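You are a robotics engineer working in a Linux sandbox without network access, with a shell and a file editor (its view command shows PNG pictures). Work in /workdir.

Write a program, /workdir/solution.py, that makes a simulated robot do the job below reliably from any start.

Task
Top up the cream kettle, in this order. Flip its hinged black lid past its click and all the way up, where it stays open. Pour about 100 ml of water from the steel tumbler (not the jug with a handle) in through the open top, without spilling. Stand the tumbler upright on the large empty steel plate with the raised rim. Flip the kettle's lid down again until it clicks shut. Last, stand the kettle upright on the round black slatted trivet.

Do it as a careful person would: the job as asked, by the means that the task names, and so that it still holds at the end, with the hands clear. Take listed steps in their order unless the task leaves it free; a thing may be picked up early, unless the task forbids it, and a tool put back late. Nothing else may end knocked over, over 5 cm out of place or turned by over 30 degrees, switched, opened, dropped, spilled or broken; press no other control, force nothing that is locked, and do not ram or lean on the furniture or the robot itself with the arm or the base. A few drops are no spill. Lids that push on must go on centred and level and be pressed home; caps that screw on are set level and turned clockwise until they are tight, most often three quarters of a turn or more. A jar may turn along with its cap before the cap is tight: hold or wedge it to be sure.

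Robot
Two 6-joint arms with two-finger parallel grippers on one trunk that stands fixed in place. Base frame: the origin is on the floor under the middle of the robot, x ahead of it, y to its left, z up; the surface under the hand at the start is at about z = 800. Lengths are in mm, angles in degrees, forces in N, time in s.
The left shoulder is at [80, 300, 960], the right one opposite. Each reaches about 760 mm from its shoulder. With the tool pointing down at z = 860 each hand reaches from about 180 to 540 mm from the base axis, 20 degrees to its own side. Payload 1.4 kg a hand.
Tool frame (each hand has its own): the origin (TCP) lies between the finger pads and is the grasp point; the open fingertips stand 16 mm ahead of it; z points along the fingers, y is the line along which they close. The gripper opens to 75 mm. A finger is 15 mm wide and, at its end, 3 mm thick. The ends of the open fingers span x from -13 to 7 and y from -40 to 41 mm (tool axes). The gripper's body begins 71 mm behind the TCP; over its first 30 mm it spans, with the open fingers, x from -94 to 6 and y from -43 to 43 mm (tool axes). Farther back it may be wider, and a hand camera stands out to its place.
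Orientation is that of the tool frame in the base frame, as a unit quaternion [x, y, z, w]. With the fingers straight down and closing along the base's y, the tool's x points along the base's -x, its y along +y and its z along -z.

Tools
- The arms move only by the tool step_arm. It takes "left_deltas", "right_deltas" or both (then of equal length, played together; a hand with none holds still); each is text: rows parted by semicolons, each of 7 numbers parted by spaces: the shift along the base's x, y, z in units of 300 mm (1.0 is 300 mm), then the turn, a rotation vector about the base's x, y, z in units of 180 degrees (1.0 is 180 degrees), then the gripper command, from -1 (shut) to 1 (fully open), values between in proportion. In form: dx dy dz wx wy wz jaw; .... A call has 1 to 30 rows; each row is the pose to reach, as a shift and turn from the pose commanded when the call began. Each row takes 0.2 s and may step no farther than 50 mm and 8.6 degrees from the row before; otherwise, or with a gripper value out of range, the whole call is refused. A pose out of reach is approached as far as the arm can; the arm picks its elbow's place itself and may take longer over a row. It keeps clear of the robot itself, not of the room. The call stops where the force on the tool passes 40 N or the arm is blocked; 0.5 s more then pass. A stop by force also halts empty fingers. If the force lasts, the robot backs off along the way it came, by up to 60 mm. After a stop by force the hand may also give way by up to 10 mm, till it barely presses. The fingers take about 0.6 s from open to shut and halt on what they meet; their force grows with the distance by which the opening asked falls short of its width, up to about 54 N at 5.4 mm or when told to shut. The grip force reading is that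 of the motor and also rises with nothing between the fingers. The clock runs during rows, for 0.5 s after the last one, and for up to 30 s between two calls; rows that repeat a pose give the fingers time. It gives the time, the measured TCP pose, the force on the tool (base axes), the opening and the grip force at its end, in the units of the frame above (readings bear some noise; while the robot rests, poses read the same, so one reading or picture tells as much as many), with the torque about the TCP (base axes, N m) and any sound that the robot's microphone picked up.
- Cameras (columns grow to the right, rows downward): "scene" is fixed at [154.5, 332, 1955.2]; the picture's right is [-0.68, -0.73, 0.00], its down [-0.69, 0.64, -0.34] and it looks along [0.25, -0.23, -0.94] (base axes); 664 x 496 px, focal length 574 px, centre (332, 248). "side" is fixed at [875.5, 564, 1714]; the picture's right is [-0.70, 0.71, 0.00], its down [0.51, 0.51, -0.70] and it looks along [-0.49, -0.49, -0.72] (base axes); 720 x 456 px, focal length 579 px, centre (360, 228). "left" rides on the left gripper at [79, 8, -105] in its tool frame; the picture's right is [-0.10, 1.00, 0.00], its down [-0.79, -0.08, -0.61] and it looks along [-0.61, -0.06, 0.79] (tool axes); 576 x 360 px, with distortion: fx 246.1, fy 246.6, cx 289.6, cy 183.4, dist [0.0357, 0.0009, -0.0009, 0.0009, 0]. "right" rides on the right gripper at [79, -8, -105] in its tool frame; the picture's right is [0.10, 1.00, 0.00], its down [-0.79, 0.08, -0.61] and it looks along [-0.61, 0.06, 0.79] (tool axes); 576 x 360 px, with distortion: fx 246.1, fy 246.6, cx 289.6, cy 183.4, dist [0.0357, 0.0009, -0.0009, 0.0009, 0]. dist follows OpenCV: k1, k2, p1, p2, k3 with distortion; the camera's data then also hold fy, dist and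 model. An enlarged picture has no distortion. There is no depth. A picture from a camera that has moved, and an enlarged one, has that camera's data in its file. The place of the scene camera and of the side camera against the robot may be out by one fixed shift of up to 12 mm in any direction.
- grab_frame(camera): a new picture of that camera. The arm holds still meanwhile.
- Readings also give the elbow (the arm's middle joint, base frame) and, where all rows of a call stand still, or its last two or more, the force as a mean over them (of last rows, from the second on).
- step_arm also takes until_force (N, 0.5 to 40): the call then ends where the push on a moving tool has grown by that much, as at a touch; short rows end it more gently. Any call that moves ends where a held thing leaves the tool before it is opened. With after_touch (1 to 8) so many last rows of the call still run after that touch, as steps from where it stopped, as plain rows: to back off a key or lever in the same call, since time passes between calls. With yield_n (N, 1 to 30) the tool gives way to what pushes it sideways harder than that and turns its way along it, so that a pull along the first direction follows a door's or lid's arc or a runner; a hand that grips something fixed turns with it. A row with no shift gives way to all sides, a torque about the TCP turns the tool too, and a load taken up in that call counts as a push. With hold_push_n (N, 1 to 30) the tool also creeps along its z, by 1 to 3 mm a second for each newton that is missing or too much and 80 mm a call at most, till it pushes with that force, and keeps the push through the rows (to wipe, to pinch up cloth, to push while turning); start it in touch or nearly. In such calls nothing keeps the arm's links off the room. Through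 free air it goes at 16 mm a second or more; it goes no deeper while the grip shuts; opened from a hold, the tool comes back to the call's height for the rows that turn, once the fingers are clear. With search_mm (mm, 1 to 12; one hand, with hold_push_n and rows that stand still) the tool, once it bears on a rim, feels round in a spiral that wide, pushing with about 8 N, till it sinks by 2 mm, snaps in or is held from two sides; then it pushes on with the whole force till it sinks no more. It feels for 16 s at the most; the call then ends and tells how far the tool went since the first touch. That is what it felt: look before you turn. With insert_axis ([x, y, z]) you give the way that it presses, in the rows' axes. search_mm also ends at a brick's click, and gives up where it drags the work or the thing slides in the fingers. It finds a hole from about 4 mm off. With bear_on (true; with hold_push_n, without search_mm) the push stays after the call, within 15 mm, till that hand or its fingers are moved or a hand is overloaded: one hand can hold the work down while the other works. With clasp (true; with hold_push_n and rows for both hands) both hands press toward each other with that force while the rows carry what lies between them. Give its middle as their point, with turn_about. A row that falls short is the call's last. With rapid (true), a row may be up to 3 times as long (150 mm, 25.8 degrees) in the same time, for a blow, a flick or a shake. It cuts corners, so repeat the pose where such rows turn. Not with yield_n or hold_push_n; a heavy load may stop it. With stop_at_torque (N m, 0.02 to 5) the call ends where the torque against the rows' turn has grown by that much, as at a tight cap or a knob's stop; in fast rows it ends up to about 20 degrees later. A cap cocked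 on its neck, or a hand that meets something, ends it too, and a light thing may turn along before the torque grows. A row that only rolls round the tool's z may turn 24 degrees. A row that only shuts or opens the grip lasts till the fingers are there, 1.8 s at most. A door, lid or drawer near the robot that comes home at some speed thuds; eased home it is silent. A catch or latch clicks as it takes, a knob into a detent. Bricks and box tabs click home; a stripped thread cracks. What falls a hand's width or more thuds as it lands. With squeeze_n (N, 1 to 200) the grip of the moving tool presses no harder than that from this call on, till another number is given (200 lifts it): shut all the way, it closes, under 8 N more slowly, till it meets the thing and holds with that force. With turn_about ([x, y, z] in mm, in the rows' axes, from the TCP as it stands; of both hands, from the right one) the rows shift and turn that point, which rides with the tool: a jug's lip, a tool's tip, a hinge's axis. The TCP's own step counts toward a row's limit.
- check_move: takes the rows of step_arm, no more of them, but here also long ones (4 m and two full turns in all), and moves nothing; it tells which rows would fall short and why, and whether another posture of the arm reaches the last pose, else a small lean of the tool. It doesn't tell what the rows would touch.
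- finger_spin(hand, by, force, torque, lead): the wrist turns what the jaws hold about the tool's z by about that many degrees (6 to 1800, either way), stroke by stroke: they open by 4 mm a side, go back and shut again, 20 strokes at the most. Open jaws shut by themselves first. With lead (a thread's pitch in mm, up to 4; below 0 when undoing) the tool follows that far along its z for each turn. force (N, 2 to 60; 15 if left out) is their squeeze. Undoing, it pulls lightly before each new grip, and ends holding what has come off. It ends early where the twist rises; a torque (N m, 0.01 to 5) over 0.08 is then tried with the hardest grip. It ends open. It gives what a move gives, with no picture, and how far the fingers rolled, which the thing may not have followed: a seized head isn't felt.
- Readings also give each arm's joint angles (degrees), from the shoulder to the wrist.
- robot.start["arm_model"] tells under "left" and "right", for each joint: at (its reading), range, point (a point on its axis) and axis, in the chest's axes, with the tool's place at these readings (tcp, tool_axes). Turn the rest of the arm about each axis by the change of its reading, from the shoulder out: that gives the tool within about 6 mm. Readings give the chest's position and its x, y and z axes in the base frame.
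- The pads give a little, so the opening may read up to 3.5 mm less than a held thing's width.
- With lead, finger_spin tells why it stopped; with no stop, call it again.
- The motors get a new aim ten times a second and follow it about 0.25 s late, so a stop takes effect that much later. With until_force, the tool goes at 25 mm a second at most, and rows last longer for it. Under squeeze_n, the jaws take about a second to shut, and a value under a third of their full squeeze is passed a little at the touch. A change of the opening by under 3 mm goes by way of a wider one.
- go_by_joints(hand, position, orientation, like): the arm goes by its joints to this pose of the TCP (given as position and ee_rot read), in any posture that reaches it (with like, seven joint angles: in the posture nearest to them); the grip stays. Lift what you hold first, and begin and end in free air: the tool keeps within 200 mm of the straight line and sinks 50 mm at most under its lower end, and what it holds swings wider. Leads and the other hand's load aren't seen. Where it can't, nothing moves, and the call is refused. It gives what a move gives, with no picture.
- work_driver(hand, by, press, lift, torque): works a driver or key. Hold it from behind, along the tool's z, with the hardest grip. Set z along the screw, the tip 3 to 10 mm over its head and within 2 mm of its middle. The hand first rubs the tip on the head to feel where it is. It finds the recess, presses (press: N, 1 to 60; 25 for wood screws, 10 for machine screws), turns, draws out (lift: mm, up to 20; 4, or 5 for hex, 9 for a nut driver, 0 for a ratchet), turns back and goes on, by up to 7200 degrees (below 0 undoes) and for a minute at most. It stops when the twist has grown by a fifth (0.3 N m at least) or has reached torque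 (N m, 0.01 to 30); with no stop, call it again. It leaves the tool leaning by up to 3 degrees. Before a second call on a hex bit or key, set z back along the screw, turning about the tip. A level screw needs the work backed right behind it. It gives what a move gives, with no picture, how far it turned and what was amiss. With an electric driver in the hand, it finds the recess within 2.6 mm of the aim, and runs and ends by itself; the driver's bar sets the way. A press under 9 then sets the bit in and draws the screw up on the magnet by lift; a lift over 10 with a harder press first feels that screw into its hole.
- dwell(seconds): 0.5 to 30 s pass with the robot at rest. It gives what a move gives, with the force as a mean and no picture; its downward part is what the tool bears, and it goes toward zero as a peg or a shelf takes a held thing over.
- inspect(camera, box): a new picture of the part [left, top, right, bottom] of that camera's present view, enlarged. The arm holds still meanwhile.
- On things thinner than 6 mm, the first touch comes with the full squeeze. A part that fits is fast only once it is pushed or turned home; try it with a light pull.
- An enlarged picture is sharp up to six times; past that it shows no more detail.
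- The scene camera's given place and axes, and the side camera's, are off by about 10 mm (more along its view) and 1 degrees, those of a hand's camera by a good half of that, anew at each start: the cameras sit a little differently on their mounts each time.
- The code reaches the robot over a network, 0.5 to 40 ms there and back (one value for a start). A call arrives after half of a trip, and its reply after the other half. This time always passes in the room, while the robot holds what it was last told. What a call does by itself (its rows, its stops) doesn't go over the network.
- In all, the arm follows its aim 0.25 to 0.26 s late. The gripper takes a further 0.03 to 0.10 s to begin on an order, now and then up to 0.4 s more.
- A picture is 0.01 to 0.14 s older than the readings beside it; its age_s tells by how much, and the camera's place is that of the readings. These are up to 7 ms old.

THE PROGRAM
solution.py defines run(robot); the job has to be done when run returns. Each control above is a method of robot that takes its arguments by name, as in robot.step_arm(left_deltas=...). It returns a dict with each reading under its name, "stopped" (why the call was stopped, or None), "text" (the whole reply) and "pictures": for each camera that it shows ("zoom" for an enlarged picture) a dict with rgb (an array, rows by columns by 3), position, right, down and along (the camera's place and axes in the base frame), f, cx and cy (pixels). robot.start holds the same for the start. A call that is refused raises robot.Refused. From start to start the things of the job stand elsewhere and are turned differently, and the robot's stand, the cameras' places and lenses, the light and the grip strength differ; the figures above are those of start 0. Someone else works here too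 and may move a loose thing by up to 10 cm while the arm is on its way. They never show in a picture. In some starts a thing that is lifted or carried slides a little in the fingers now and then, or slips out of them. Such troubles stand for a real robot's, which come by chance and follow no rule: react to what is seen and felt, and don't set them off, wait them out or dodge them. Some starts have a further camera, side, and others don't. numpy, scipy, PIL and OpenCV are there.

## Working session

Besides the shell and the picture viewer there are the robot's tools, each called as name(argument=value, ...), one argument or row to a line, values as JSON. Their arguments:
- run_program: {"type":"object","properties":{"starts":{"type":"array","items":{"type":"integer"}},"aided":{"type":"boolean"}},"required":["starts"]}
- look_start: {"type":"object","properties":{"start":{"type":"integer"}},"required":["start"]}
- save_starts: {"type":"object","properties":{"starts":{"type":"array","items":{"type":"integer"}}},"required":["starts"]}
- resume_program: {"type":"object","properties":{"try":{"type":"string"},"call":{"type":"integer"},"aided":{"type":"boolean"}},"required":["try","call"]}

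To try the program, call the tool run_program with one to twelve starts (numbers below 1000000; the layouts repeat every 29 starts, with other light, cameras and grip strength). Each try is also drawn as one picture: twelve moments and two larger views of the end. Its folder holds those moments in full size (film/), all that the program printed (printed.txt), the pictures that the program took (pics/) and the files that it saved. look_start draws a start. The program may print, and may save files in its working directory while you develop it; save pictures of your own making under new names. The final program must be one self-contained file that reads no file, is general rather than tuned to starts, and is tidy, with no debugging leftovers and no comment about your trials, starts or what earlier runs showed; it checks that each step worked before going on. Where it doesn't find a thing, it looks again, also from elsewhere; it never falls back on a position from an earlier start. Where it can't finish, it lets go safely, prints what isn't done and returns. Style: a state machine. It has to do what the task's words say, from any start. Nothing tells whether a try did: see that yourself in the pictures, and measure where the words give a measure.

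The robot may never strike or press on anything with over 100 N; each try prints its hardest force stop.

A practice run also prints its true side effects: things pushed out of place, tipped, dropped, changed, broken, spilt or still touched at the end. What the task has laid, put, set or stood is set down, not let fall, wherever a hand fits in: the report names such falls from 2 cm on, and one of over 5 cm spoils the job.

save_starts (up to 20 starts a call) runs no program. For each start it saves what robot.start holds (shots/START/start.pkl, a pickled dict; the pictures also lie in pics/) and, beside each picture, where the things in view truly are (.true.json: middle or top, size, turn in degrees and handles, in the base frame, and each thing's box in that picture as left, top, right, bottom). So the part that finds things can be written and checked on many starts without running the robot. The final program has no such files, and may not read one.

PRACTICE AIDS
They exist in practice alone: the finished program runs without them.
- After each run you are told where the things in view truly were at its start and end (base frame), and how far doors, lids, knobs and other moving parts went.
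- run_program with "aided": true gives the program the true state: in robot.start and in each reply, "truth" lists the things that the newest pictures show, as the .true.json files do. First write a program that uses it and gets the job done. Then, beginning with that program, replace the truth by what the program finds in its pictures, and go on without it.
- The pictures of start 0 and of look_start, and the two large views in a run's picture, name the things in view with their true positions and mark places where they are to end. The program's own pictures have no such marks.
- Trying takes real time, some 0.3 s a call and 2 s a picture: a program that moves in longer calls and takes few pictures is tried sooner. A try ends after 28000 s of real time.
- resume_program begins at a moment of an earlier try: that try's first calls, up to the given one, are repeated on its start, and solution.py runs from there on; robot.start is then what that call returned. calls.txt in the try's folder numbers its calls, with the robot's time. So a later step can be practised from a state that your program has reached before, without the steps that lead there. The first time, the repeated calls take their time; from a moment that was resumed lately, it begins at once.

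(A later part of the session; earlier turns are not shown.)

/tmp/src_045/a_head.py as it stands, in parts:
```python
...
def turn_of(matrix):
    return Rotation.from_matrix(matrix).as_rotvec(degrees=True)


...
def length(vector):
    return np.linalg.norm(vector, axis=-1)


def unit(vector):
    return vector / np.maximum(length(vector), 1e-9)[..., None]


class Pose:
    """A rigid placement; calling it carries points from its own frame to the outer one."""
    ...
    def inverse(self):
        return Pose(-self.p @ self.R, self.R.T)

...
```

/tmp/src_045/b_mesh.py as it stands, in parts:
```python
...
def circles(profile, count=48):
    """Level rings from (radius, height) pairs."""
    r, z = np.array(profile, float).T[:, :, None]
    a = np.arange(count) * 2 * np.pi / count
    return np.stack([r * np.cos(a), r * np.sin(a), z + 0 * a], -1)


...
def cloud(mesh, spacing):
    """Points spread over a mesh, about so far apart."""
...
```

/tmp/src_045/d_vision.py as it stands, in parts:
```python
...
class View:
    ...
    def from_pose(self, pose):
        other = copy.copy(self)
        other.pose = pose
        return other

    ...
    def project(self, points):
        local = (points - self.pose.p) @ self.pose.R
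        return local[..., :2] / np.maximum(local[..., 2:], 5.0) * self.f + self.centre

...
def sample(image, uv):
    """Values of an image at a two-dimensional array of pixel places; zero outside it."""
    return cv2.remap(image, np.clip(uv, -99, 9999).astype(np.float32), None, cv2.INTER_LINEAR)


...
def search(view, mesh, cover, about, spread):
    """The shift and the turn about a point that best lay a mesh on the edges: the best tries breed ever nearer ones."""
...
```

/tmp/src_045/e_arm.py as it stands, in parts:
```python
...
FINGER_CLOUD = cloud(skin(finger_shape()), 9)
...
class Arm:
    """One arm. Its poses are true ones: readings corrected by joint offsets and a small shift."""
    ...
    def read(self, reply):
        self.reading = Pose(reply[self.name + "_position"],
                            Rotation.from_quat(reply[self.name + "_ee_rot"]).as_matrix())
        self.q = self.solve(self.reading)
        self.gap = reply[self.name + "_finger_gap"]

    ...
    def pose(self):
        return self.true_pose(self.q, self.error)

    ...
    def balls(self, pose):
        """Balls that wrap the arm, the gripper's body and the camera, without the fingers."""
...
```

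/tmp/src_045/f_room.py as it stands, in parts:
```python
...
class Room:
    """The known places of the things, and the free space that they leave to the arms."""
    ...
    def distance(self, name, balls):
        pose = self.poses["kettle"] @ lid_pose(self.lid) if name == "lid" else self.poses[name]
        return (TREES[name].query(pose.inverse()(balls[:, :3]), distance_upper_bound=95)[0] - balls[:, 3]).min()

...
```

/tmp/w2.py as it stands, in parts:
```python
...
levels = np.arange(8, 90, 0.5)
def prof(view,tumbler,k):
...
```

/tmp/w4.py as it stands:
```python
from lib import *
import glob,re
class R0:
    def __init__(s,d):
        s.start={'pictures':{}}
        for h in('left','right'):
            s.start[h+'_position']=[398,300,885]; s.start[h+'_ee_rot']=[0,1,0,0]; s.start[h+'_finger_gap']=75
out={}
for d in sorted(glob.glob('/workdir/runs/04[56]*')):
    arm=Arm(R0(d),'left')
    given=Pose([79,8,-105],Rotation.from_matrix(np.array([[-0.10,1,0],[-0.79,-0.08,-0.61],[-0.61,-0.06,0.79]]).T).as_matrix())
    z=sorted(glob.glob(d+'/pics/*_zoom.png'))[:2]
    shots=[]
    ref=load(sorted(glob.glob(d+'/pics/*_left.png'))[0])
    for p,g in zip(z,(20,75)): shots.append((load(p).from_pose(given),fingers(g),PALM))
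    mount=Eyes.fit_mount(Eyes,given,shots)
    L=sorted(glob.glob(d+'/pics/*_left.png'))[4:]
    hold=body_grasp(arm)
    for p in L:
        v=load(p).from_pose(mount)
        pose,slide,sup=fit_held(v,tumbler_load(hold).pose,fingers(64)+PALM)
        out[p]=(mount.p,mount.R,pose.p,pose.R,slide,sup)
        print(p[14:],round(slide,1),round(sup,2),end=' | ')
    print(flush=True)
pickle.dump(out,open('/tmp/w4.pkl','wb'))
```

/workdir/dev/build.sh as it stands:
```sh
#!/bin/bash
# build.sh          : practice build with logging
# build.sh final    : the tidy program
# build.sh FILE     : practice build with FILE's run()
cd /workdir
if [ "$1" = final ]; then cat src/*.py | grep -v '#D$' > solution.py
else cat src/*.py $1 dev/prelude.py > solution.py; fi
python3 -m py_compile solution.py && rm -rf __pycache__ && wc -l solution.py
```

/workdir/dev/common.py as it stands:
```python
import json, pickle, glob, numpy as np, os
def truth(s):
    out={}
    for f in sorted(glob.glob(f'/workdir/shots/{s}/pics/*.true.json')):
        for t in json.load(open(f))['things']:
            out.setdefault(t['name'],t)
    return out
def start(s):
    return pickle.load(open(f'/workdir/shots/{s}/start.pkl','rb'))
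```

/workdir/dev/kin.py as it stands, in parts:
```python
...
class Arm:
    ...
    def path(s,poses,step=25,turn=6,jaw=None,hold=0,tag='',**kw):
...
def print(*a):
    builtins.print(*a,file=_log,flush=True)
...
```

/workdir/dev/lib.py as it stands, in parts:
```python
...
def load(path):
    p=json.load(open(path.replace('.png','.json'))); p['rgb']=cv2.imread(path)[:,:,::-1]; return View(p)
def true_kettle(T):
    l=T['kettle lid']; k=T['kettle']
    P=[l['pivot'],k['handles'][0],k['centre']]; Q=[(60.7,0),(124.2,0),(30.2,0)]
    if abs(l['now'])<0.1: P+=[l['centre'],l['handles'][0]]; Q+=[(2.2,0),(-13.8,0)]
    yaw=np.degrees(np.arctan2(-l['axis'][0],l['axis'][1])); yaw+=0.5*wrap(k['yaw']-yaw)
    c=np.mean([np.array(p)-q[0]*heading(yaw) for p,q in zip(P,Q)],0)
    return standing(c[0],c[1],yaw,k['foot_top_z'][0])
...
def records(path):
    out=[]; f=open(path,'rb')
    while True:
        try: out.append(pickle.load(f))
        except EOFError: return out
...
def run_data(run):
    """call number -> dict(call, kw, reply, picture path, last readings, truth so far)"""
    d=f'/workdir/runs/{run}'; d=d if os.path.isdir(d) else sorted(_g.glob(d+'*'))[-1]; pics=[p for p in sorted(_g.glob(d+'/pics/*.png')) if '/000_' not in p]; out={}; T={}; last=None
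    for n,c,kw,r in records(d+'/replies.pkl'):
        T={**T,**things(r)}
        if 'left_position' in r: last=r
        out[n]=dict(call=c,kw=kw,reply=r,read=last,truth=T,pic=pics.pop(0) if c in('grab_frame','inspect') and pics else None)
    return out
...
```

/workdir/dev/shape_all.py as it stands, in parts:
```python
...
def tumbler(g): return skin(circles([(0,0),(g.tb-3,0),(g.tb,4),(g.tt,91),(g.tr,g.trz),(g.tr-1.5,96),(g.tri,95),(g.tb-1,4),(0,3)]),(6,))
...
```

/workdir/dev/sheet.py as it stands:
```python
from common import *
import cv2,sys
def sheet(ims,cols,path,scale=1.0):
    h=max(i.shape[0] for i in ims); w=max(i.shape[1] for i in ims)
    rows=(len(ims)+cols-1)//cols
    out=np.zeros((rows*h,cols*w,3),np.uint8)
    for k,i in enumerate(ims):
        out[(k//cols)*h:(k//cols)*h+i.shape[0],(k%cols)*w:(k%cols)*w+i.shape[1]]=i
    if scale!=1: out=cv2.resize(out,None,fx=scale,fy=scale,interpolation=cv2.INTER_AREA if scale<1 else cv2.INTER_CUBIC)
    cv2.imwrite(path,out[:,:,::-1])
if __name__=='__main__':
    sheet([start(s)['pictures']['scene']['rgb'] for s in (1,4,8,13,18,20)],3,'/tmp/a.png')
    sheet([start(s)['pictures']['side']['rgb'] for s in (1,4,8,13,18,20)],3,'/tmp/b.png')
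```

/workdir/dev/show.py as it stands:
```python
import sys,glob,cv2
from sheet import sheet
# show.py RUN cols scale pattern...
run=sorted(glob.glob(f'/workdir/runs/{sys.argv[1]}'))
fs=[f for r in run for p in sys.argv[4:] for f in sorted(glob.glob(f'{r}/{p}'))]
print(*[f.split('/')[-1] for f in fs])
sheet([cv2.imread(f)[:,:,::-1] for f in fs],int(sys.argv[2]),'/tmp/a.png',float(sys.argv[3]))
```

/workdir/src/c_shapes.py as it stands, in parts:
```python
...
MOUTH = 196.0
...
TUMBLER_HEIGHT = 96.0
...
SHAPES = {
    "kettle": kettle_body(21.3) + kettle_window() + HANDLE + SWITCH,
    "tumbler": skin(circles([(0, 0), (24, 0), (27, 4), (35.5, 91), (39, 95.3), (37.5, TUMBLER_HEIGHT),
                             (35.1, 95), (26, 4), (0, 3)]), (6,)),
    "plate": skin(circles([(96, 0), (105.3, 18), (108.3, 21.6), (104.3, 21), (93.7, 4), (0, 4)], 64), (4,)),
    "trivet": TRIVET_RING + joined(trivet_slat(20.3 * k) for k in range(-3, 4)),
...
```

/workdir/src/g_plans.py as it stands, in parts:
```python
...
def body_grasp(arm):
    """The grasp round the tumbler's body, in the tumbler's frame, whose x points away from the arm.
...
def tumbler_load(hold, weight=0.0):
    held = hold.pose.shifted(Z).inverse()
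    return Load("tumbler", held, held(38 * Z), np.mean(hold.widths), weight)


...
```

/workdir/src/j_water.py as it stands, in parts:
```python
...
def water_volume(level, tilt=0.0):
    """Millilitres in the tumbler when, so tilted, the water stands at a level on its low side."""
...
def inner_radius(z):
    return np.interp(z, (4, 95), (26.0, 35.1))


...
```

```bash
cd /workdir/dev; cat > /tmp/w6.py <<'E'
exec(open('/tmp/w2.py').read().split('ims=[]')[0])
import re,json
for o,v,p in V:
    if not o[2]: continue
    log=open(f'/workdir/runs/{o[0]}/log.txt').read()
    T=[m for m in re.finditer(r'\[(\d+) \d+s\] tilted tumbler \[(.*?)\] (\S+) (\S+) TRUE \[(.*?)\]',log) if int(m.group(1))<o[1]]
    if not T: continue
    m=T[-1]; c=prof(v,p,0.75)
    lv=re.search(r'\[%d \d+s\] levels (.*)'%o[1],log); lv=[x for x in eval(lv.group(1)) if 22<x[0]<50][:1] if lv else ''
    s=int(o[0].split('start')[1])
    print(o[0],'L',s%29,'cmd',m.group(4),'est',m.group(2).split()[-1],'true',m.group(5).split()[-1],'lev',levels[c.argmax()],lv,'keep %.0f left %.0f'%(water_volume(96,float(m.group(5).split()[-1])),water_volume(lv[0][0] if lv else levels[c.argmax()])))
E
./py /tmp/w6.py
```

```text
023_start24 L 24 cmd 96.0 est 94.8 true 96. lev 25.5 [(23.5, 0.95)] keep 274 left 46
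024_start0 L 0 cmd 65.11 est 65.1 true 65. lev 72.0 [(35.5, 0.99)] keep 64 left 77
024_start1 L 1 cmd 65.11 est 64.8 true 65. lev 34.5 [(35.0, 0.81)] keep 64 left 76
024_start14 L 14 cmd 65.11 est 64.9 true 65. lev 34.0 [(33.5, 0.85)] keep 64 left 72
024_start20 L 20 cmd 65.11 est 65.2 true 66. lev 31.5 [(32.5, 0.86)] keep 59 left 69
024_start28 L 28 cmd 65.11 est 65.5 true 66. lev 30.5 [(30.5, 0.98)] keep 59 left 64
024_start8 L 8 cmd 65.11 est 65.3 true 65. lev 33.5 [(33.5, 0.85)] keep 64 left 72
026_start1 L 1 cmd 67.11 est 66.7 true 67. lev 30.0 [(30.0, 0.77)] keep 55 left 63
026_start17 L 17 cmd 67.11 est 67.1 true 67. lev 31.0 [(30.0, 0.98)] keep 55 left 63
026_start26 L 26 cmd 68.45 est 68.3 true 68. lev 27.0 [(27.0, 1.0)] keep 50 left 55
026_start4 L 4 cmd 67.77 est 67.5 true 67. lev 28.0 [(30.0, 0.93)] keep 55 left 63
026_start8 L 8 cmd 67.11 est 67.2 true 67. lev 30.0 [(30.5, 0.96)] keep 55 left 64
026_start9 L 9 cmd 67.11 est 67. true 67. lev 30.5 [(30.0, 0.97)] keep 55 left 63
028_start10 L 10 cmd 67.11 est 66.5 true 65. lev 32.5 [(32.5, 1.0)] keep 64 left 69
028_start17 L 17 cmd 67.11 est 67.1 true 67. lev 30.0 [(29.5, 1.0)] keep 55 left 61
028_start28 L 28 cmd 67.11 est 67.2 true 69. lev 25.5 [(28.0, 0.99)] keep 46 left 58
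028_start4 L 4 cmd 67.77 est 67.7 true 67. lev 27.0 [(29.0, 0.96)] keep 55 left 60
028_start6 L 6 cmd 67.11 est 66.8 true 67. lev 28.5 [(29.5, 0.86)] keep 55 left 61
035_start1 L 1 cmd 67.11 est 66.5 true 64. lev 37.0 [(37.0, 0.8)] keep 69 left 81
035_start10 L 10 cmd 67.11 est 66.3 true 64. lev 35.0 [(34.0, 0.98)] keep 69 left 73
035_start20 L 20 cmd 67.11 est 67.6 true 68. lev 28.0 [(29.0, 0.79)] keep 50 left 60
035_start27 L 27 cmd 68.11 est 68.8 true 69. lev 27.5 [(27.0, 0.98)] keep 46 left 55
035_start5 L 5 cmd 67.11 est 67.8 true 68. lev 27.0 [(28.0, 0.88)] keep 50 left 58
035_start8 L 8 cmd 67.11 est 67.3 true 68. lev 29.5 [(30.0, 0.91)] keep 50 left 63
036_start60 L 2 cmd 67.77 est 67.4 true 68. lev 28.5 [(28.0, 1.0)] keep 50 left 58
036_start65 L 7 cmd 66.78 est 66.9 true 67. lev 28.5 [(30.0, 0.98)] keep 55 left 63
036_start69 L 11 cmd 67.44 est 67.5 true 67. lev 29.0 [(30.5, 1.0)] keep 55 left 64
036_start70 L 12 cmd 67.11 est 67.1 true 67. lev 27.0 [(29.0, 0.91)] keep 55 left 60
036_start71 L 13 cmd 67.11 est 67. true 68. lev 29.5 [(28.5, 1.0)] keep 50 left 59
036_start73 L 15 cmd 67.11 est 66.8 true 66. lev 32.5 [(31.5, 1.0)] keep 59 left 66
036_start74 L 16 cmd 67.77 est 67.2 true 68. lev 28.5 [(28.5, 0.87)] keep 50 left 59
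036_start76 L 18 cmd 67.11 est 66.1 true 66. lev 32.5 [(32.5, 0.79)] keep 59 left 69
036_start77 L 19 cmd 67.11 est 67. true 66. lev 30.0 [(31.0, 0.98)] keep 59 left 65
036_start79 L 21 cmd 67.11 est 67.6 true 68. lev 28.0 [(28.0, 0.97)] keep 50 left 58
037_start61 L 3 cmd 66.78 est 66.4 true 65. lev 32.0 [(33.5, 0.86)] keep 64 left 72
037_start80 L 22 cmd 66.78 est 65.6 true 65. lev 34.5 [(34.5, 0.98)] keep 64 left 74
042_start107 L 20 cmd 67.44 est 67.9 true 70. lev 23.5 [(24.5, 1.0)] keep 41 left 49
042_start110 L 23 cmd 68.11 est 67.5 true 67. lev 31.0 [(30.5, 1.0)] keep 55 left 64
042_start114 L 27 cmd 66.78 est 66.3 true 66. lev 34.5 [(32.5, 0.99)] keep 59 left 69
042_start88 L 1 cmd 67.11 est 66.7 true 67. lev 31.0 [(31.0, 0.89)] keep 55 left 65
042_start89 L 2 cmd 68.11 est 67. true 66. lev 32.5 [(32.0, 1.0)] keep 59 left 68
042_start92 L 5 cmd 67.11 est 66.8 true 66. lev 30.5 [(31.5, 0.98)] keep 59 left 66
042_start95 L 8 cmd 67.11 est 65.3 true 64. lev 35.5 [(35.0, 0.93)] keep 69 left 76
042_start97 L 10 cmd 67.11 est 66.6 true 67. lev 37.0 [(32.0, 0.98)] keep 55 left 68
044_start110 L 23 cmd 69.11 est 69.2 true 69. lev 27.0 [(26.5, 1.0)] keep 46 left 54
044_start99 L 12 cmd 67.78 est 67.5 true 68. lev 28.0 [(28.0, 0.95)] keep 50 left 58
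045_start203 L 0 cmd 68.44 est 67.5 true 67. lev 31.5 [(31.0, 0.99)] keep 55 left 65
045_start206 L 3 cmd 68.44 est 67.6 true 68. lev 29.5 [(29.0, 0.78)] keep 50 left 60
045_start207 L 4 cmd 68.44 est 67.8 true 68. lev 27.0 [(28.0, 1.0)] keep 50 left 58
045_start210 L 7 cmd 68.11 est 67.4 true 67. lev 30.5 [(30.0, 0.95)] keep 55 left 63
045_start212 L 9 cmd 68.11 est 67.6 true 67. lev 30.5 [(30.0, 1.0)] keep 55 left 63
045_start214 L 11 cmd 68.77 est 68. true 68. lev 29.0 [(28.5, 0.98)] keep 50 left 59
045_start216 L 13 cmd 68.11 est 67.5 true 67. lev 29.0 [(29.5, 0.96)] keep 55 left 61
045_start217 L 14 cmd 67.78 est 66.5 true 66. lev 28.5 [(31.0, 0.75)] keep 59 left 65
045_start218 L 15 cmd 68.44 est 68.1 true 67. lev 29.0 [(28.5, 0.81)] keep 55 left 59
045_start219 L 16 cmd 68.11 est 67.3 true 67. lev 30.5 [(30.5, 0.88)] keep 55 left 64
045_start219 L 16 cmd 71.11 est 70.2 true 69. lev 24.5 [(24.5, 0.99)] keep 46 left 49
045_start220 L 17 cmd 68.44 est 68.3 true 67. lev 31.0 [(29.5, 0.99)] keep 55 left 61
045_start221 L 18 cmd 67.78 est 67.9 true 69. lev 28.0 [(27.5, 0.95)] keep 46 left 56
```

```bash
cd /workdir; cp solution.py /tmp/solution_046.py; cp -r src /tmp/src_046; dev/build.sh
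```

```text
2102 solution.py
```

run_program(
  starts=[1008,1011],
  aided=true,
)

```text
start 1008: the program ran to its end; ended at 358 s after 192 calls; force stops 0; side effects: none; picture: runs/047_start1008/film.png
truly, at the start (base frame, mm): kettle lid middle [571.0, 17.0, 999.0], turned to -0.0 degrees (shut 0.0, open 82.0); steel tumbler middle [495.0, 219.0, 848.0], turned -126.0 degrees; kettle middle [570.0, -11.0, 898.0], turned -90.0 degrees; rimmed steel plate middle [498.0, 439.0, 811.0], turned 28.0 degrees; trivet middle [530.0, -210.0, 809.0], turned -90.0 degrees; kettle switch middle [473.0, -35.0, 822.0], turned to -0.0 degrees (shut 0.0, open 14.0); kitchen scale tare button middle [679.0, -270.0, 819.0], slid to -0.0 (shut 0.0, open 2.0); spoon middle [682.0, 345.0, 809.0], turned -88.0 degrees; school tiffin box lid middle [735.0, 175.0, 852.0], turned -90.0 degrees; school tiffin box middle [735.0, 175.0, 828.0], turned -90.0 degrees; kitchen scale middle [765.0, -215.0, 809.0], turned -90.0 degrees; noodle saucepan middle [749.0, 432.0, 846.0], turned -87.0 degrees; fork middle [798.0, 315.0, 811.0], turned -90.0 degrees
truly, at the end (base frame, mm): kettle lid middle [529.0, -204.0, 1017.0], turned to -0.0 degrees (shut 0.0, open 82.0); steel tumbler middle [498.0, 438.0, 852.0], turned -99.0 degrees; kettle middle [542.0, -229.0, 916.0], turned -61.0 degrees; rimmed steel plate middle [498.0, 439.0, 811.0], turned 28.0 degrees; trivet middle [530.0, -210.0, 809.0], turned -90.0 degrees; kettle switch middle [470.0, -297.0, 840.0], turned to 0.0 degrees (shut 0.0, open 14.0)
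truly, parts that move: kettle lid turns from 0 (shut) to 82 (open) degrees: -0 at the start, -0 to 82 on the way, -0 at the end; kettle switch turns from 0 (shut) to 14 (open) degrees: -0 at the start, -0 to -0 on the way, 0 at the end; kitchen scale tare button slides from 0 (shut) to 2 (open) mm: -0 at the start, -0 to -0 on the way, -0 at the end; blender speed dial turns from 0 (shut) to 120 (open) degrees: 0 at the start, 0 to 0 on the way, 0 at the end; left grocery cupboard door turns from 0 (shut) to 108 (open) degrees: 0 at the start, 0 to 0 on the way, 0 at the end
About 100 ml have been poured.
The kettle is topped up and stands on the trivet; the tumbler stands on the plate.

start 1011: the program ran to its end; ended at 385 s after 192 calls; force stops 0; side effects: none; picture: runs/047_start1011/film.png
truly, at the start (base frame, mm): kettle lid middle [528.0, 32.0, 999.0], turned to -0.0 degrees (shut 0.0, open 82.0); steel tumbler middle [515.0, 226.0, 848.0], turned -122.0 degrees; kettle middle [556.0, 33.0, 898.0], turned 3.0 degrees; rimmed steel plate middle [572.0, 422.0, 811.0], turned -85.0 degrees; trivet middle [580.0, -210.0, 809.0], turned -90.0 degrees; kettle switch middle [586.0, -62.0, 822.0], turned to -0.0 degrees (shut 0.0, open 14.0); kitchen scale tare button middle [729.0, -270.0, 819.0], slid to -0.0 (shut 0.0, open 2.0); spoon middle [732.0, 345.0, 809.0], turned -88.0 degrees; school tiffin box lid middle [785.0, 175.0, 852.0], turned -90.0 degrees; school tiffin box middle [785.0, 175.0, 828.0], turned -90.0 degrees; kitchen scale middle [815.0, -215.0, 809.0], turned -90.0 degrees; noodle saucepan middle [799.0, 432.0, 846.0], turned -87.0 degrees
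truly, at the end (base frame, mm): kettle lid middle [582.0, -209.0, 1017.0], turned to -0.0 degrees (shut 0.0, open 82.0); steel tumbler middle [571.0, 421.0, 852.0], turned -104.0 degrees; kettle middle [557.0, -221.0, 916.0], turned -152.0 degrees; rimmed steel plate middle [572.0, 422.0, 811.0], turned -85.0 degrees; trivet middle [580.0, -210.0, 809.0], turned -90.0 degrees; kettle switch middle [490.0, -148.0, 840.0], turned to 0.0 degrees (shut 0.0, open 14.0)
truly, parts that move: kettle lid turns from 0 (shut) to 82 (open) degrees: -0 at the start, -0 to 82 on the way, -0 at the end; kettle switch turns from 0 (shut) to 14 (open) degrees: -0 at the start, -0 to -0 on the way, 0 at the end; kitchen scale tare button slides from 0 (shut) to 2 (open) mm: -0 at the start, -0 to -0 on the way, -0 at the end; blender speed dial turns from 0 (shut) to 120 (open) degrees: 0 at the start, 0 to 0 on the way, 0 at the end; left grocery cupboard door turns from 0 (shut) to 108 (open) degrees: 0 at the start, 0 to 0 on the way, 0 at the end
About 104 ml have been poured.
The kettle is topped up and stands on the trivet; the tumbler stands on the plate.
```

```bash
cd /workdir; dev/lg 047 "offsets|pour \(|tilted|see_load|pinched|water|sight left tumbler|camera left" 200; sed -n '/===== pour/,/===== place/p' runs/047_start1008/log.txt | grep mv; sed -n '/===== pour/,/===== place/p' runs/047_start1011/log.txt | grep mv; for r in 046 047; do for s in 1008 1011; do grep -B3 -A2 dwell runs/${r}_start$s/calls.txt | tr '\n' ';'; echo; done; done; cat runs/046_start1008/pics/091_left.json; ls runs/047_start1008/pics/*left.json
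```

```text
## 047_start1008
[17 29s] camera left [-54.7 -71.3 40. ] [79.2]
[19 33s] camera left [-9.3 0.2 7.5] [72.9]
[21 38s] camera left [ 30.7 71.8 -16.2] [72.3]
[23 41s] offsets left [ 0.4 -0. -0.1 -5.9 -1.2 -0.6 -27.1 -3.4 2.2] rest [0.2 0.6 0.4 0.6 1. 1. ]
[31 60s] offsets right [-0.5 0. -0. 2.5 -0.6 -0. 7.8 -1. -1.7] rest [0.5 0.7 0.6 1.3 1.6 2.4]
[56 128s] water 64.5 0.96 162.14
[62 144s] sight left tumbler [0.7 1.7 0.7] [87.1]
[70 155s] pinched [ 1.3 -0. 1.5 0.1 1.4]
[70 155s] see_load tumbler [490.6 214.9 836.8 -2.3 1.9] slide 1.43 sup 0.96 gap 63.4 TRUE [ 492. 218. 836. -125. 2.]
[70 155s] pour (np.float64(-8.829501910776965), np.float64(-168.82950191077697), 22, 18) 21
[75 162s] pinched [ 1.4 -0.2 1.3 -0.2 1.2]
[75 162s] see_load tumbler [ 621.1 82.4 1024.3 -11.8 32.5] slide 1.21 sup 0.96 gap 63.4 TRUE [ 592. 79. 992. -127. 32.]
[78 171s] tilted tumbler [ 682.9 62.9 1020.2 -33.2 67.9] 33.35 68.44 TRUE [ 635. 55. 970. -108. 67.]
[83 178s] pinched [ 8.6 -0.4 -3.2 -0.8 2.9]
[83 178s] see_load tumbler [500.6 436.4 866.9 25.7 2.3] slide 3.01 sup 0.97 gap 61.0 TRUE [ 501. 435. 866. -101. 2.]
[95 199s] water 30.0 0.97 62.61
## 047_start1011
[17 28s] camera left [-12.7 -16.4 7.4] [75.1]
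[19 33s] camera left [-1.8 23.3 2. ] [74.5]
[21 37s] camera left [ 4. 30.9 -0.7] [59.9]
[23 40s] offsets left [ 0.5 -0.1 -0.1 -2.3 1.3 -0.3 -12.6 1.5 0.8] rest [0.9 0.6 0.8 2.3 1.6 3.3]
[31 60s] offsets right [-0.1 -0. -0. 3.1 0.9 -2.1 11.1 2.6 -3.2] rest [0.4 0.3 0.6 1.4 1.4 1. ]
[78 190s] water 65.0 0.95 163.75
[84 206s] sight left tumbler [-3.5 -0.5 -1.7] [89.1]
[92 216s] pinched [-0.2 -0.1 1.8 -0.2 0.6]
[92 216s] see_load tumbler [515.3 221.9 841.5 -0.9 0.9] slide 1.41 sup 0.95 gap 63.7 TRUE [ 513. 225. 840. -122. 1.]
[92 216s] pour (np.float64(-10.213192092983824), np.float64(-150.21319209298383), 22, 18) 8
[97 223s] pinched [-0.1 -0.2 0.5 0.7 1.1]
[97 223s] see_load tumbler [ 598.3 100. 1029.2 -14.6 31.2] slide 1.31 sup 0.88 gap 63.0 TRUE [ 572. 90. 1003. -131. 30.]
[100 231s] tilted tumbler [ 626.2 104.9 1020. -35.2 67. ] 32.87 68.11 TRUE [ 581. 81. 974. -118. 67.]
[105 238s] pinched [ 2.5 -0.4 -0.5 -0.4 1. ]
[105 238s] see_load tumbler [575.9 422.7 854.1 21.3 1.2] slide 1.09 sup 0.95 gap 61.9 TRUE [ 573. 421. 853. -104. 0.]
[117 257s] water 29.0 0.98 60.05
[71 159s]    mv l [ 549.   133.9 1100.2] e [-0.5  0.1 12. ] [-0.2 -1.4 -0.5] F [2.6 0.6 2.6] gap 63.4 w 2.42
[73 162s]    mv l [ 592.8   74.4 1069.6] e [ 0.3  0.9 -1.7] [-0.2  0.1  0.2] F [-14.4   2.9  -7.3] gap 63.4 w 2.42
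[76 165s]    mv l [ 594.9   73.1 1067.8] e [ 0.4  0.6 -2. ] [0.  0.4 0. ] F [-7.   1.2 -4.3] gap 63.1 w 2.42
[77 168s]    mv l [ 634.    51.3 1038.3] e [  1.9   0.7 -14.9] [0.4 1.3 0.3] F [ 1.7  0.8 -3.1] gap 61.9 w 1.42
[80 174s]    mv l [ 592.7   69.8 1073.2] e [-1.8 -2.7  3.4] [ 0.  -0.   0.1] F [-3.4  0.4 -4.2] gap 61.9 w 1.42
[93 220s]    mv l [ 545.7  151.8 1101.9] e [0.2 0.7 7.3] [ 0.1 -1.  -0.4] F [-9.5 -0.8 -6.8] gap 63.0 w 2.44
[95 223s]    mv l [ 574.    82.8 1074.9] e [-0.8  0.4  2.4] [-0.2 -0.5 -0. ] F [-6.2  1.3 -5. ] gap 63.0 w 2.44
[98 226s]    mv l [ 576.8   82.  1068.9] e [ 1.1  0.2 -1.2] [0.2 0.2 0.2] F [ 7.2 -0.8  2.9] gap 63.0 w 2.44
[99 228s]    mv l [ 584.2   76.2 1039.5] e [  0.7  -0.1 -12.6] [0.2 1.4 0.4] F [ 5.3 -1.4 -1.4] gap 61.9 w 1.44
[102 234s]    mv l [ 574.9   80.4 1081.7] e [-0.8 -1.3 11.7] [ 0.2 -1.4  0.3] F [-6.8  1.6 -5. ] gap 61.9 w 1.44
74 170.2 s grab_frame;75 171.9 s step_arm;76 174.9 s step_arm;77 177.5 s dwell;78 179.8 s step_arm;79 184.4 s step_arm;
95 230.2 s grab_frame;96 231.8 s step_arm;97 234.4 s step_arm;98 236.9 s dwell;99 239.5 s step_arm;100 243.5 s step_arm;
75 163.7 s grab_frame;76 165.4 s step_arm;77 168.4 s step_arm;78 171.0 s dwell;79 171.0 s inspect;80 173.6 s step_arm;
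97 224.5 s grab_frame;98 226.0 s step_arm;99 228.5 s step_arm;100 231.1 s dwell;101 231.1 s inspect;102 233.5 s step_arm;
{"position": [538.5, 78.5, 1173.4], "right": [-0.8675, 0.0238, -0.497], "down": [0.0324, 0.9995, -0.0087], "along": [0.4964, -0.0236, -0.8677], "f": 246.1, "cx": 289.6, "cy": 183.4, "fy": 246.6, "dist": [0.0357, 0.0009, -0.0009, 0.0009, 0], "model": "radial", "age_s": 0.027}runs/047_start1008/pics/000_left.json
runs/047_start1008/pics/021_left.json
runs/047_start1008/pics/023_left.json
runs/047_start1008/pics/026_left.json
runs/047_start1008/pics/085_left.json
runs/047_start1008/pics/091_left.json
runs/047_start1008/pics/101_left.json
```

```bash
cd /workdir/dev; cat ../runs/047_start1008/pics/091_left.json; echo; cat ../runs/046_start1011/pics/115_left.json; echo; f=$(ls ../runs/047_start1011/pics/*left.json | tail -2 | head -1); cat $f; echo; sed -i 's/04\[56\]/04[2-7]/' /tmp/w4.py; ./py /tmp/w4.py > /dev/null; cat > /tmp/w7.py <<'E'
from lib import *
import re
from scipy.optimize import minimize
O=pickle.load(open('/tmp/w4.pkl','rb'))
A=circles([(1,0)],180)[0]
def score(view,tumbler,X_,k=0.75):
    m=X_[:,1:3]@A[:,:2].T; z=(X_[:,:1]+25.6*m)/(1-0.1*m)
    rings=tumbler(A*inner_radius(z)[...,None]+z[...,None]*Z)
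    uv=view.project(rings); s=sample(view.slope,uv); s=s[...,2::3]-k*s[...,0::3]
    o=(s*unit(uv-uv.mean(1,keepdims=True))).sum(2)
    return np.tanh(-o/view.grain).mean(1)
def plane(view,tumbler):
    X_=np.array(list(product(np.arange(60,70,1.),np.arange(-0.8,0.81,0.04),np.arange(-0.8,0.81,0.04))))
    b=X_[score(view,tumbler,X_).argmax()]
    X_=b+np.array(list(product(np.arange(-1.5,1.6,.25),np.arange(-0.06,0.061,0.01),np.arange(-0.06,0.061,0.01))))
    s=score(view,tumbler,X_); w=np.exp((s-s.max())/0.02); return w@X_/w.sum(),s.max()
runs={}
for p,o in O.items():
    if o[5]>0.5: runs.setdefault(p.split('/')[3],[]).append((p,o))
if __name__=='__main__':
  for r,L in runs.items():
    p,o=L[1]; v=load(p); x,s=plane(v.from_pose(Pose(o[0],o[1])),Pose(o[2],o[3]))
    try: t=re.findall(r'see_load tumbler \[(.*?)\].*TRUE \[(.*?)\]',open(f'/workdir/runs/{r}/log.txt').read())[1]; t=[a.split()[-1] for a in t]
    except Exception: t=''
    print(r,'h %.1f tilt %.1f sc %.2f'%(x[0],np.degrees(np.arctan(length(x[1:]))),s),'by reading %.1f'%(v.pose@Pose(o[0],o[1]).inverse()@Pose(o[2],o[3])).tilt,t)
E
./py /tmp/w7.py
```

```text
{"position": [537.6, 80.3, 1170.2], "right": [-0.8656, 0.0213, -0.5003], "down": [0.0299, 0.9995, -0.0093], "along": [0.4998, -0.023, -0.8658], "f": 246.1, "cx": 289.6, "cy": 183.4, "fy": 246.6, "dist": [0.0357, 0.0009, -0.0009, 0.0009, 0], "model": "radial", "age_s": 0.019}
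{"position": [514.5, 58.2, 1172.3], "right": [-0.8659, 0.0837, -0.4931], "down": [-0.01, 0.9828, 0.1844], "along": [0.5001, 0.1647, -0.8502], "f": 246.1, "cx": 289.6, "cy": 183.4, "fy": 246.6, "dist": [0.0357, 0.0009, -0.0009, 0.0009, 0], "model": "radial", "age_s": 0.049}
{"position": [511.1, 61.1, 1176.9], "right": [-0.8666, 0.0837, -0.4919], "down": [-0.0034, 0.9849, 0.1736], "along": [0.499, 0.1521, -0.8532], "f": 246.1, "cx": 289.6, "cy": 183.4, "fy": 246.6, "dist": [0.0357, 0.0009, -0.0009, 0.0009, 0], "model": "radial", "age_s": 0.052}
042_start110 h 64.0 tilt 31.6 sc 0.80 by reading 31.8 ['34.8', '34.']
042_start114 h 66.3 tilt 5.0 sc 0.92 by reading 0.7 ['0.3', '2.']
042_start88 h 65.1 tilt 30.4 sc 0.92 by reading 36.5 ['33.1', '33.']
042_start89 h 64.2 tilt 31.5 sc 0.90 by reading 37.3 ['34.1', '34.']
042_start92 h 64.6 tilt 29.5 sc 0.80 by reading 34.7 ['32.3', '32.']
042_start95 h 64.3 tilt 31.5 sc 0.85 by reading 33.8 ['34.6', '34.']
042_start97 h 64.4 tilt 28.2 sc 0.86 by reading 35.5 ['32.3', '32.']
044_start110 h 64.1 tilt 31.5 sc 0.84 by reading 31.3 ['34.2', '34.']
044_start99 h 64.5 tilt 30.1 sc 0.77 by reading 32.1 ['32.1', '32.']
045_start203 h 64.8 tilt 29.0 sc 0.84 by reading 32.2 ['32.3', '32.']
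045_start206 h 64.2 tilt 30.0 sc 0.82 by reading 33.2 ['32.8', '33.']
045_start207 h 64.2 tilt 29.4 sc 0.86 by reading 34.3 ['32.7', '33.']
045_start210 h 64.9 tilt 29.5 sc 0.92 by reading 32.9 ['32.9', '32.']
045_start212 h 63.7 tilt 29.6 sc 0.91 by reading 31.5 ['32.2', '32.']
045_start214 h 63.7 tilt 31.9 sc 0.85 by reading 33.0 ['33.9', '34.']
045_start216 h 64.6 tilt 28.7 sc 0.93 by reading 34.5 ['32.2', '32.']
045_start217 h 64.5 tilt 28.9 sc 0.93 by reading 29.6 ['32.', '32.']
045_start218 h 63.8 tilt 30.7 sc 0.85 by reading 28.7 ['33.6', '33.']
045_start219 h 63.4 tilt 28.9 sc 0.89 by reading 29.8 ['30.6', '30.']
045_start220 h 63.8 tilt 31.2 sc 0.86 by reading 33.4 ['34.7', '34.']
045_start221 h 65.0 tilt 28.0 sc 0.88 by reading 33.3 ['30.9', '32.']
046_start1000 h 64.0 tilt 31.1 sc 0.82 by reading 30.6 
046_start1001 h 64.0 tilt 29.9 sc 0.84 by reading 28.4 
046_start1002 h 63.7 tilt 29.4 sc 0.89 by reading 30.4 
046_start1003 h 65.3 tilt 29.7 sc 0.87 by reading 32.6 
046_start1004 h 64.0 tilt 30.3 sc 0.87 by reading 34.8 
046_start1005 h 64.6 tilt 30.5 sc 0.91 by reading 36.1 
046_start1007 h 64.8 tilt 30.0 sc 0.87 by reading 32.5 
046_start1008 h 64.0 tilt 30.7 sc 0.91 by reading 27.5 
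046_start1009 h 64.8 tilt 29.2 sc 0.90 by reading 29.0 
046_start1010 h 63.4 tilt 30.4 sc 0.94 by reading 35.4 
046_start1011 h 63.9 tilt 29.6 sc 0.87 by reading 31.9 
047_start1008 h 64.1 tilt 30.7 sc 0.92 by reading 27.3 ['32.5', '32.']
047_start1011 h 64.6 tilt 27.9 sc 0.90 by reading 30.2 ['31.2', '30.']
```

```bash
cd /workdir/dev; cat > /tmp/w8.py <<'E'
import sys; sys.path.insert(0,'/tmp')
from w7 import *
for r,L in runs.items():
    if len(L)<3 or '114' in r: continue
    P=[Pose(o[2],o[3]) for p,o in L]
    d=P[1].inverse()@P[2]
    p,o=L[2]; v=load(p); x,s=plane(v.from_pose(Pose(o[0],o[1])),Pose(o[2],o[3]))
    try:
        log=open(f'/workdir/runs/{r}/log.txt').read(); t=re.search(r'mv l .*? e (\[.*?\] \[.*?\]) F.*\n.*tilted tumbler \[(.*?)\] \S+ (\S+) TRUE \[(.*?)\]',log); t=t.group(1),t.group(3),t.group(2).split()[-1],t.group(4).split()[-1]
    except Exception: t=''
    print(r,'slide',d(50*Z)-50*Z,turn_of(d.R),'h %.1f sc %.2f'%(x[0],s),*t)
E
./py /tmp/w8.py; ./py show.py '047*' 2 0.9 '*shot_pour.png'
```

```text
042_start110 slide [-0.4 -0.6 -0.3] [-1.   0.8  0. ] h 61.4 sc 0.28 [-0.5  0.9 -4.6] [ 0.2  1.  -0. ] 68.11 67.5 67.
042_start88 slide [-0.1  0.   0. ] [-0.1 -0.1 -0. ] h 63.3 sc 0.35 [-0.4  1.7 -7.1] [0.8 0.7 0.3] 67.11 66.7 67.
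042_start89 slide [ 0.4  0.4 -0.1] [ 0.7 -0.7  0. ] h 60.1 sc 0.31 [ -0.2   1.1 -13.8] [1.2 1.9 0.4] 68.11 67. 66.
042_start92 slide [ 0.1 -0.3 -0.2] [-0.7 -0.4 -0. ] h 64.5 sc 0.32 [ 0.3  0.7 -6.4] [0.9 0.6 0.1] 67.11 66.8 66.
042_start95 slide [-0.5 -0.3 -0.1] [-0.8  0.7  0. ] h 59.9 sc 0.29 [  2.3  -0.7 -17.6] [0.9 2.  0.5] 67.11 65.3 64.
042_start97 slide [ 0.1 -0.1 -0.1] [-0.1 -0.2  0. ] h 64.4 sc 0.32 [-0.6  0.7 -3.3] [ 0.5  0.7 -0.5] 67.11 66.6 67.
044_start110 slide [ 0.1 -0.7 -0.2] [-1.3 -0.1  0. ] h 59.6 sc 0.25 [ 0.1 -0.1 -0. ] [ 0.1 -0.1 -0.4] 69.11 69.2 69.
044_start99 slide [-0.5  0.2  0.1] [ 0.6  0.9 -0. ] h 60.7 sc 0.28 [-0.8  1.  -3.4] [0.6 0.7 0.3] 67.78 67.5 68.
045_start203 slide [ 1.4 -1.7  1.7] [-4.5 -1.8  0.1] h 60.9 sc 0.26 [  1.    0.7 -12.2] [0.2 1.3 0.4] 68.44 67.5 67.
045_start206 slide [-0.1 -0.7 -0.4] [-1.   0.4  0. ] h 59.5 sc 0.29 [ -0.6  -0.  -14.2] [0.4 1.5 0.6] 68.44 67.6 68.
045_start207 slide [ 0.2 -0.9  4.6] [-1.1 -0.4  0. ] h 61.8 sc 0.28 [  1.1   0.  -12.2] [0.6 1.3 0.2] 68.44 67.8 68.
045_start210 slide [ 0.2 -1.2 -0.2] [-2.2 -0.5  0. ] h 63.6 sc 0.33 [ 2.3  1.2 -7.3] [0.  0.9 0.3] 68.11 67.4 67.
045_start212 slide [-0.4  0.6  1. ] [-0.6  1.4  0. ] h 59.8 sc 0.26 [ 1.5 -0.2 -9.7] [0.4 0.8 0.2] 68.11 67.6 67.
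045_start214 slide [ 0.1  0.  -0.2] [ 0.1 -0.1 -0. ] h 59.7 sc 0.26 [-0.   0.8 -3.2] [ 0.2  1.  -0.1] 68.77 68. 68.
045_start216 slide [ 0.1 -0.5 -0.2] [-0.7 -0.1  0. ] h 62.5 sc 0.35 [  0.4   0.3 -10.1] [0.7 1.1 0.2] 68.11 67.5 67.
045_start217 slide [ 0.3  0.2 -0.3] [ 0.4 -0.5 -0. ] h 60.8 sc 0.30 [  0.4   0.7 -15.4] [0.7 1.7 0.3] 67.78 66.5 66.
045_start218 slide [ 0.7 -1.4 -0.4] [-2.5 -1.1  0. ] h 59.3 sc 0.28 [-0.5  0.7 -2.1] [ 0.5  0.7 -0.1] 68.44 68.1 67.
045_start219 slide [-0.2 -0.4  0.4] [0.1 0.9 0. ] h 62.8 sc 0.26 [-1.2  0.8 -3.7] [0.3 1.  0.4] 68.11 67.3 67.
045_start220 slide [ 0.4 -1.2 -0.2] [-2.3 -0.8 -0. ] h 61.0 sc 0.27 [ 0.8  1.1 -2.5] [ 0.2  0.4 -0.5] 68.44 68.3 67.
045_start221 slide [ 0.3 -0.4 -0.2] [-0.5 -0.6  0. ] h 61.9 sc 0.25 [-2.5  0.   0.9] [0.3 0.1 0.2] 67.78 67.9 69.
046_start1000 slide [ 0.5 -1.1 -0.5] [-1.8 -1.   0. ] h 59.6 sc 0.25
046_start1001 slide [-0.4 -0.6 -0.3] [-1.1  0.7  0. ] h 62.9 sc 0.29
046_start1002 slide [ 0.1 -0.9 -0.3] [-1.6 -0.2  0. ] h 59.8 sc 0.31
046_start1003 slide [-0.1 -0.6 -0.2] [-1.1  0.5  0. ] h 59.5 sc 0.31
046_start1004 slide [0.3 0.3 2.6] [ 0.1 -1.8  0. ] h 61.6 sc 0.29
046_start1005 slide [ 0.   0.3 -0.1] [ 0.7  0.2 -0. ] h 61.8 sc 0.29
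046_start1007 slide [ 0.4 -0.7 -0.4] [-1.3 -0.8  0. ] h 62.6 sc 0.31
046_start1008 slide [-0.1 -0.1  0.3] [-1.1  0.4  0. ] h 60.7 sc 0.29
046_start1009 slide [ 0.   0.1 -0.1] [ 0.4  0.1 -0. ] h 59.6 sc 0.30
046_start1010 slide [ 0.3 -1.   2.1] [-0.9  0.3 -0. ] h 63.0 sc 0.25
046_start1011 slide [0.3 0.1 0.4] [-1.7 -0.1 -0. ] h 59.8 sc 0.32
047_start1008 slide [ 0.8 -2.   8.2] [-1.5 -1.   0. ] h 59.3 sc 0.29 [  1.9   0.7 -14.9] [0.4 1.3 0.3] 68.44 67.9 67.
047_start1011 slide [ 1.  -1.3  2.4] [-0.1 -2.  -0. ] h 59.3 sc 0.28 [  0.7  -0.1 -12.6] [0.2 1.4 0.4] 68.11 67. 67.
f079_shot_pour.png f101_shot_pour.png
```

View /tmp/a.png

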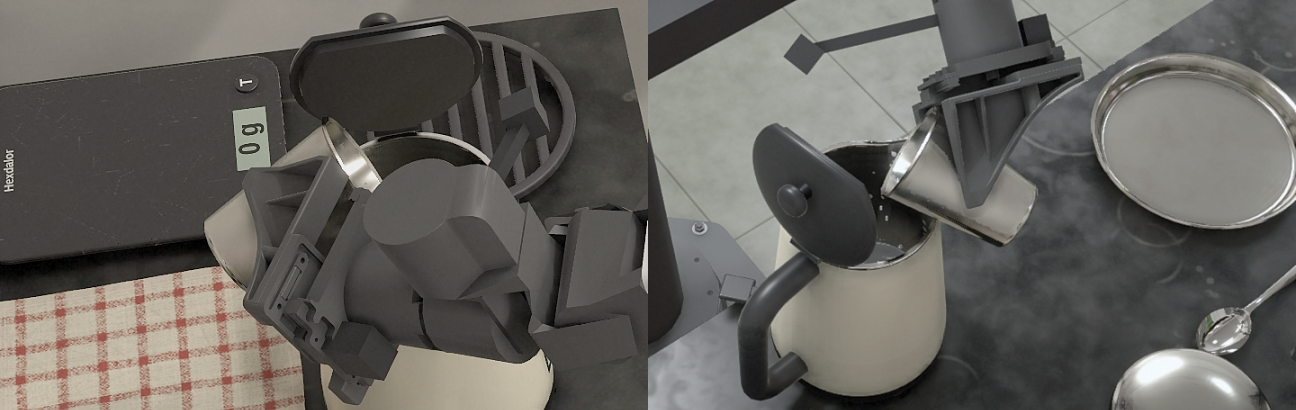

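```bash
cd /workdir/dev; cat > /tmp/w9.py <<'E'
from lib import *
import re,glob
class R0:
    start={h+k:v for h in('left','right') for k,v in (('_position',[398,300,885]),('_ee_rot',[0,1,0,0]),('_finger_gap',75))}
fl=lambda s:np.array([float(x) for x in s.split()])
TC=cloud(SHAPES['tumbler'],3)
for d in sorted(glob.glob('/workdir/runs/04[2457]*')):
    log=open(d+'/log.txt').read()
    m=re.search(r'\[(\d+) \d+s\] tilted tumbler',log)
    if not m: continue
    n=int(m.group(1)); pre=log[:m.start()]
    arm=Arm(R0,'left'); arm.error=fl(re.findall(r'offsets left \[(.*?)\]',pre)[-1]); arm.error[6:]-=fl(re.findall(r'sight left tumbler \[(.*?)\]',pre)[-1])
    if re.findall(r'hold (\S+)',pre)[-1]!='75.0': continue
    D=run_data(d.split('/')[-1]); K=true_kettle(D[n]['truth']); room=Room([arm]); room.poses={'kettle':K}; room.lid=82
    how=eval(re.findall(r'pour (\(.*\))',pre)[-1]); arm.load=tumbler_load(body_grasp(arm),1.4)
    out=[]
    for k in (n-2,n-1,n):
        arm.read(D[k]['reply']); T=arm.pose@arm.load.pose
        tips=arm.pose(np.vstack([(FINGER_CLOUD + 31 * Y) * (1, s, 1) for s in (1, -1)]))
        out.append([room.distance(a,np.insert(b,3,0.,1)) for a in('kettle','lid') for b in (T(TC),tips)]+[min(room.distance(a,arm.balls(arm.pose)) for a in('kettle','lid'))])
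    M=records(d+'/moves.pkl'); i=len(re.findall(r'   mv ',pre))-1
    lip=K.inverse()(T(TUMBLER_HEIGHT*Z)+38*unit(np.cross(np.cross(T.R[:,2],-Z),T.R[:,2])))
    print(d[14:],how[2:],round(how[0]-how[1]),np.array(out[-1]).round(),'lip',lip.round(),'q-aim',M[i][2]-M[i][3],'dq',(M[i][3]-M[i-1][3]).round(),'lean',M[i][4].round())
print(MOUTH)
E
./py /tmp/w9.py | tr -s ' '
```

```text
042_start110 (22, 18) 120 [24. 22. 38. 65. 39.] lip [-23. 14. 230.] q-aim [ 0.2 0.6 -0.4 0.8 0.3 -0. ] dq [-10. -14. 27. -27. -31. 9.] lean [-1. -1. 1. -1. -1. 1.]
042_start114 (22, 18) 150 [25. 18. 38. 79. 32.] lip [-24. 16. 230.] q-aim [ 0.1 0.4 -0.5 1. 0.2 0.2] dq [ -5. -6. 26. -43. -16. 13.] lean [-1. -1. 1. -1. -1. 1.]
042_start88 (22, 18) 140 [23. 17. 35. 71. 38.] lip [-22. 15. 228.] q-aim [ 0. 0.3 0.3 0.5 -0.4 0.1] dq [ -7. -7. 23. -38. -22. 14.] lean [-1. -1. 1. -1. -1. 1.]
042_start89 (22, 18) 130 [19. 17. 44. 77. 34.] lip [-27. 13. 222.] q-aim [-0. 1.2 -0.1 1.2 -0.3 -0.3] dq [ -8. -14. 28. -32. -27. 13.] lean [-1. -1. 1. -1. -1. 1.]
042_start92 (22, 18) 140 [26. 20. 47. 88. 29.] lip [-27. 12. 230.] q-aim [-0. 0.5 -0.3 0.7 -0.4 0.3] dq [ -7. -6. 21. -37. -22. 13.] lean [-1. -1. 1. -1. -1. 1.]
042_start95 (22, 18) 150 [13. 8. 36. 78. 21.] lip [-21. 17. 219.] q-aim [-0. 1.7 -0.5 0.9 -0.4 -0.4] dq [ -5. -7. 27. -44. -16. 12.] lean [-1. -1. 1. -1. -1. 1.]
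042_start97 (22, 18) 140 [28. 23. 46. 87. 32.] lip [-28. 14. 232.] q-aim [ 0.1 0.4 -0.6 1.1 0.4 0.4] dq [ -7. -4. 18. -35. -22. 13.] lean [-1. -1. 1. -1. -1. 1.]
044_start110 (22, 5) 120 [32. 32. 64. 87. 69.] lip [-51. -3. 234.] q-aim [ 0.1 -0. 0. -0.2 0.2 0.5] dq [-11. -13. 24. -25. -32. 8.] lean [-1. -1. 1. -1. -1. 1.]
044_start99 (22, 18) 130 [28. 24. 46. 82. 30.] lip [-27. 14. 232.] q-aim [-0.1 0.3 -0.4 1. -0.4 -0.1] dq [ -9. -9. 24. -34. -28. 12.] lean [-1. -1. 1. -1. -1. 1.]
045_start203 (22, 18) 130 [19. 18. 50. 86. 23.] lip [-27. 14. 222.] q-aim [ 0.1 0.9 0.6 -0.2 0. -0.5] dq [ -9. -12. 27. -34. -28. 12.] lean [-1. -1. 1. -1. -1. 1.]
045_start206 (22, 18) 130 [18. 16. 48. 83. 25.] lip [-27. 12. 221.] q-aim [-0.2 0.8 0.9 -0.2 -0.5 -0.6] dq [ -8. -16. 34. -37. -27. 12.] lean [-1. -1. 1. -1. -1. 1.]
045_start207 (22, 18) 130 [20. 16. 37. 65. 44.] lip [-24. 15. 224.] q-aim [ 0. 1.1 0.1 0.3 -0.1 -0.2] dq [ -9. -12. 27. -34. -28. 12.] lean [-1. -1. 1. -1. -1. 1.]
045_start210 (22, 18) 130 [23. 21. 46. 81. 32.] lip [-27. 16. 227.] q-aim [ 0.3 1. -0.5 0.4 0.2 -0.3] dq [ -9. -5. 16. -30. -28. 12.] lean [-1. -1. 1. -1. -1. 1.]
045_start212 (22, 18) 130 [22. 19. 46. 81. 27.] lip [-26. 14. 226.] q-aim [ 0. 0.9 0.3 -0.2 -0.1 -0.1] dq [ -9. -10. 24. -33. -28. 12.] lean [-1. -1. 1. -1. -1. 1.]
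045_start214 (22, 18) 140 [27. 21. 40. 79. 34.] lip [-24. 14. 231.] q-aim [ 0.2 0.5 -0.7 1.3 0.3 -0. ] dq [ -6. -14. 33. -41. -21. 14.] lean [-1. -1. 1. -1. -1. 1.]
045_start216 (22, 18) 130 [19. 16. 34. 62. 46.] lip [-23. 17. 224.] q-aim [-0. 0.8 0.1 0.3 -0.2 -0.2] dq [ -9. -4. 15. -29. -28. 12.] lean [-1. -1. 1. -1. -1. 1.]
045_start217 (22, 18) 140 [16. 13. 47. 86. 30.] lip [-27. 14. 220.] q-aim [ 0. 1.1 0.4 0.3 -0.2 -0.3] dq [ -6. -12. 31. -42. -22. 13.] lean [-1. -1. 1. -1. -1. 1.]
045_start218 (22, 18) 130 [27. 23. 42. 76. 36.] lip [-26. 12. 232.] q-aim [ 0. 0.4 -0.6 1.1 -0. 0.2] dq [ -8. -18. 36. -37. -27. 13.] lean [-1. -1. 1. -1. -1. 1.]
045_start219 (22, 18) 140 [27. 23. 52. 93. 24.] lip [-30. 14. 229.] q-aim [-0.1 0.1 -0.2 1.1 -0.3 -0.3] dq [ -6. -15. 35. -43. -21. 14.] lean [-1. -1. 1. -1. -1. 1.]
045_start220 (22, 18) 120 [26. 22. 35. 61. 42.] lip [-22. 12. 231.] q-aim [ 0.3 0.4 -0.3 0.2 0.5 0.6] dq [-11. -5. 13. -22. -33. 9.] lean [-1. -1. 1. -1. -1. 1.]
045_start221 (22, 18) 130 [30. 24. 42. 78. 25.] lip [-23. 12. 234.] q-aim [-0.3 -0.4 0.1 0.5 -0.5 -0.1] dq [ -8. -17. 35. -37. -28. 13.] lean [-1. -1. 1. -1. -1. 1.]
047_start1008 (22, 18) 160 [15. 8. 32. 69. 10.] lip [-21. 15. 221.] q-aim [ 0. 1.2 0.3 -0.1 -0.3 0. ] dq [ -3. -6. 29. -51. -10. 10.] lean [-1. -1. 1. -1. -1. 1.]
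047_start1011 (22, 18) 140 [18. 13. 36. 71. 36.] lip [-22. 14. 222.] q-aim [-0.1 1. 0.4 -0.1 -0.3 -0.4] dq [ -6. -16. 38. -44. -21. 14.] lean [-1. -1. 1. -1. -1. 1.]
196.0
```

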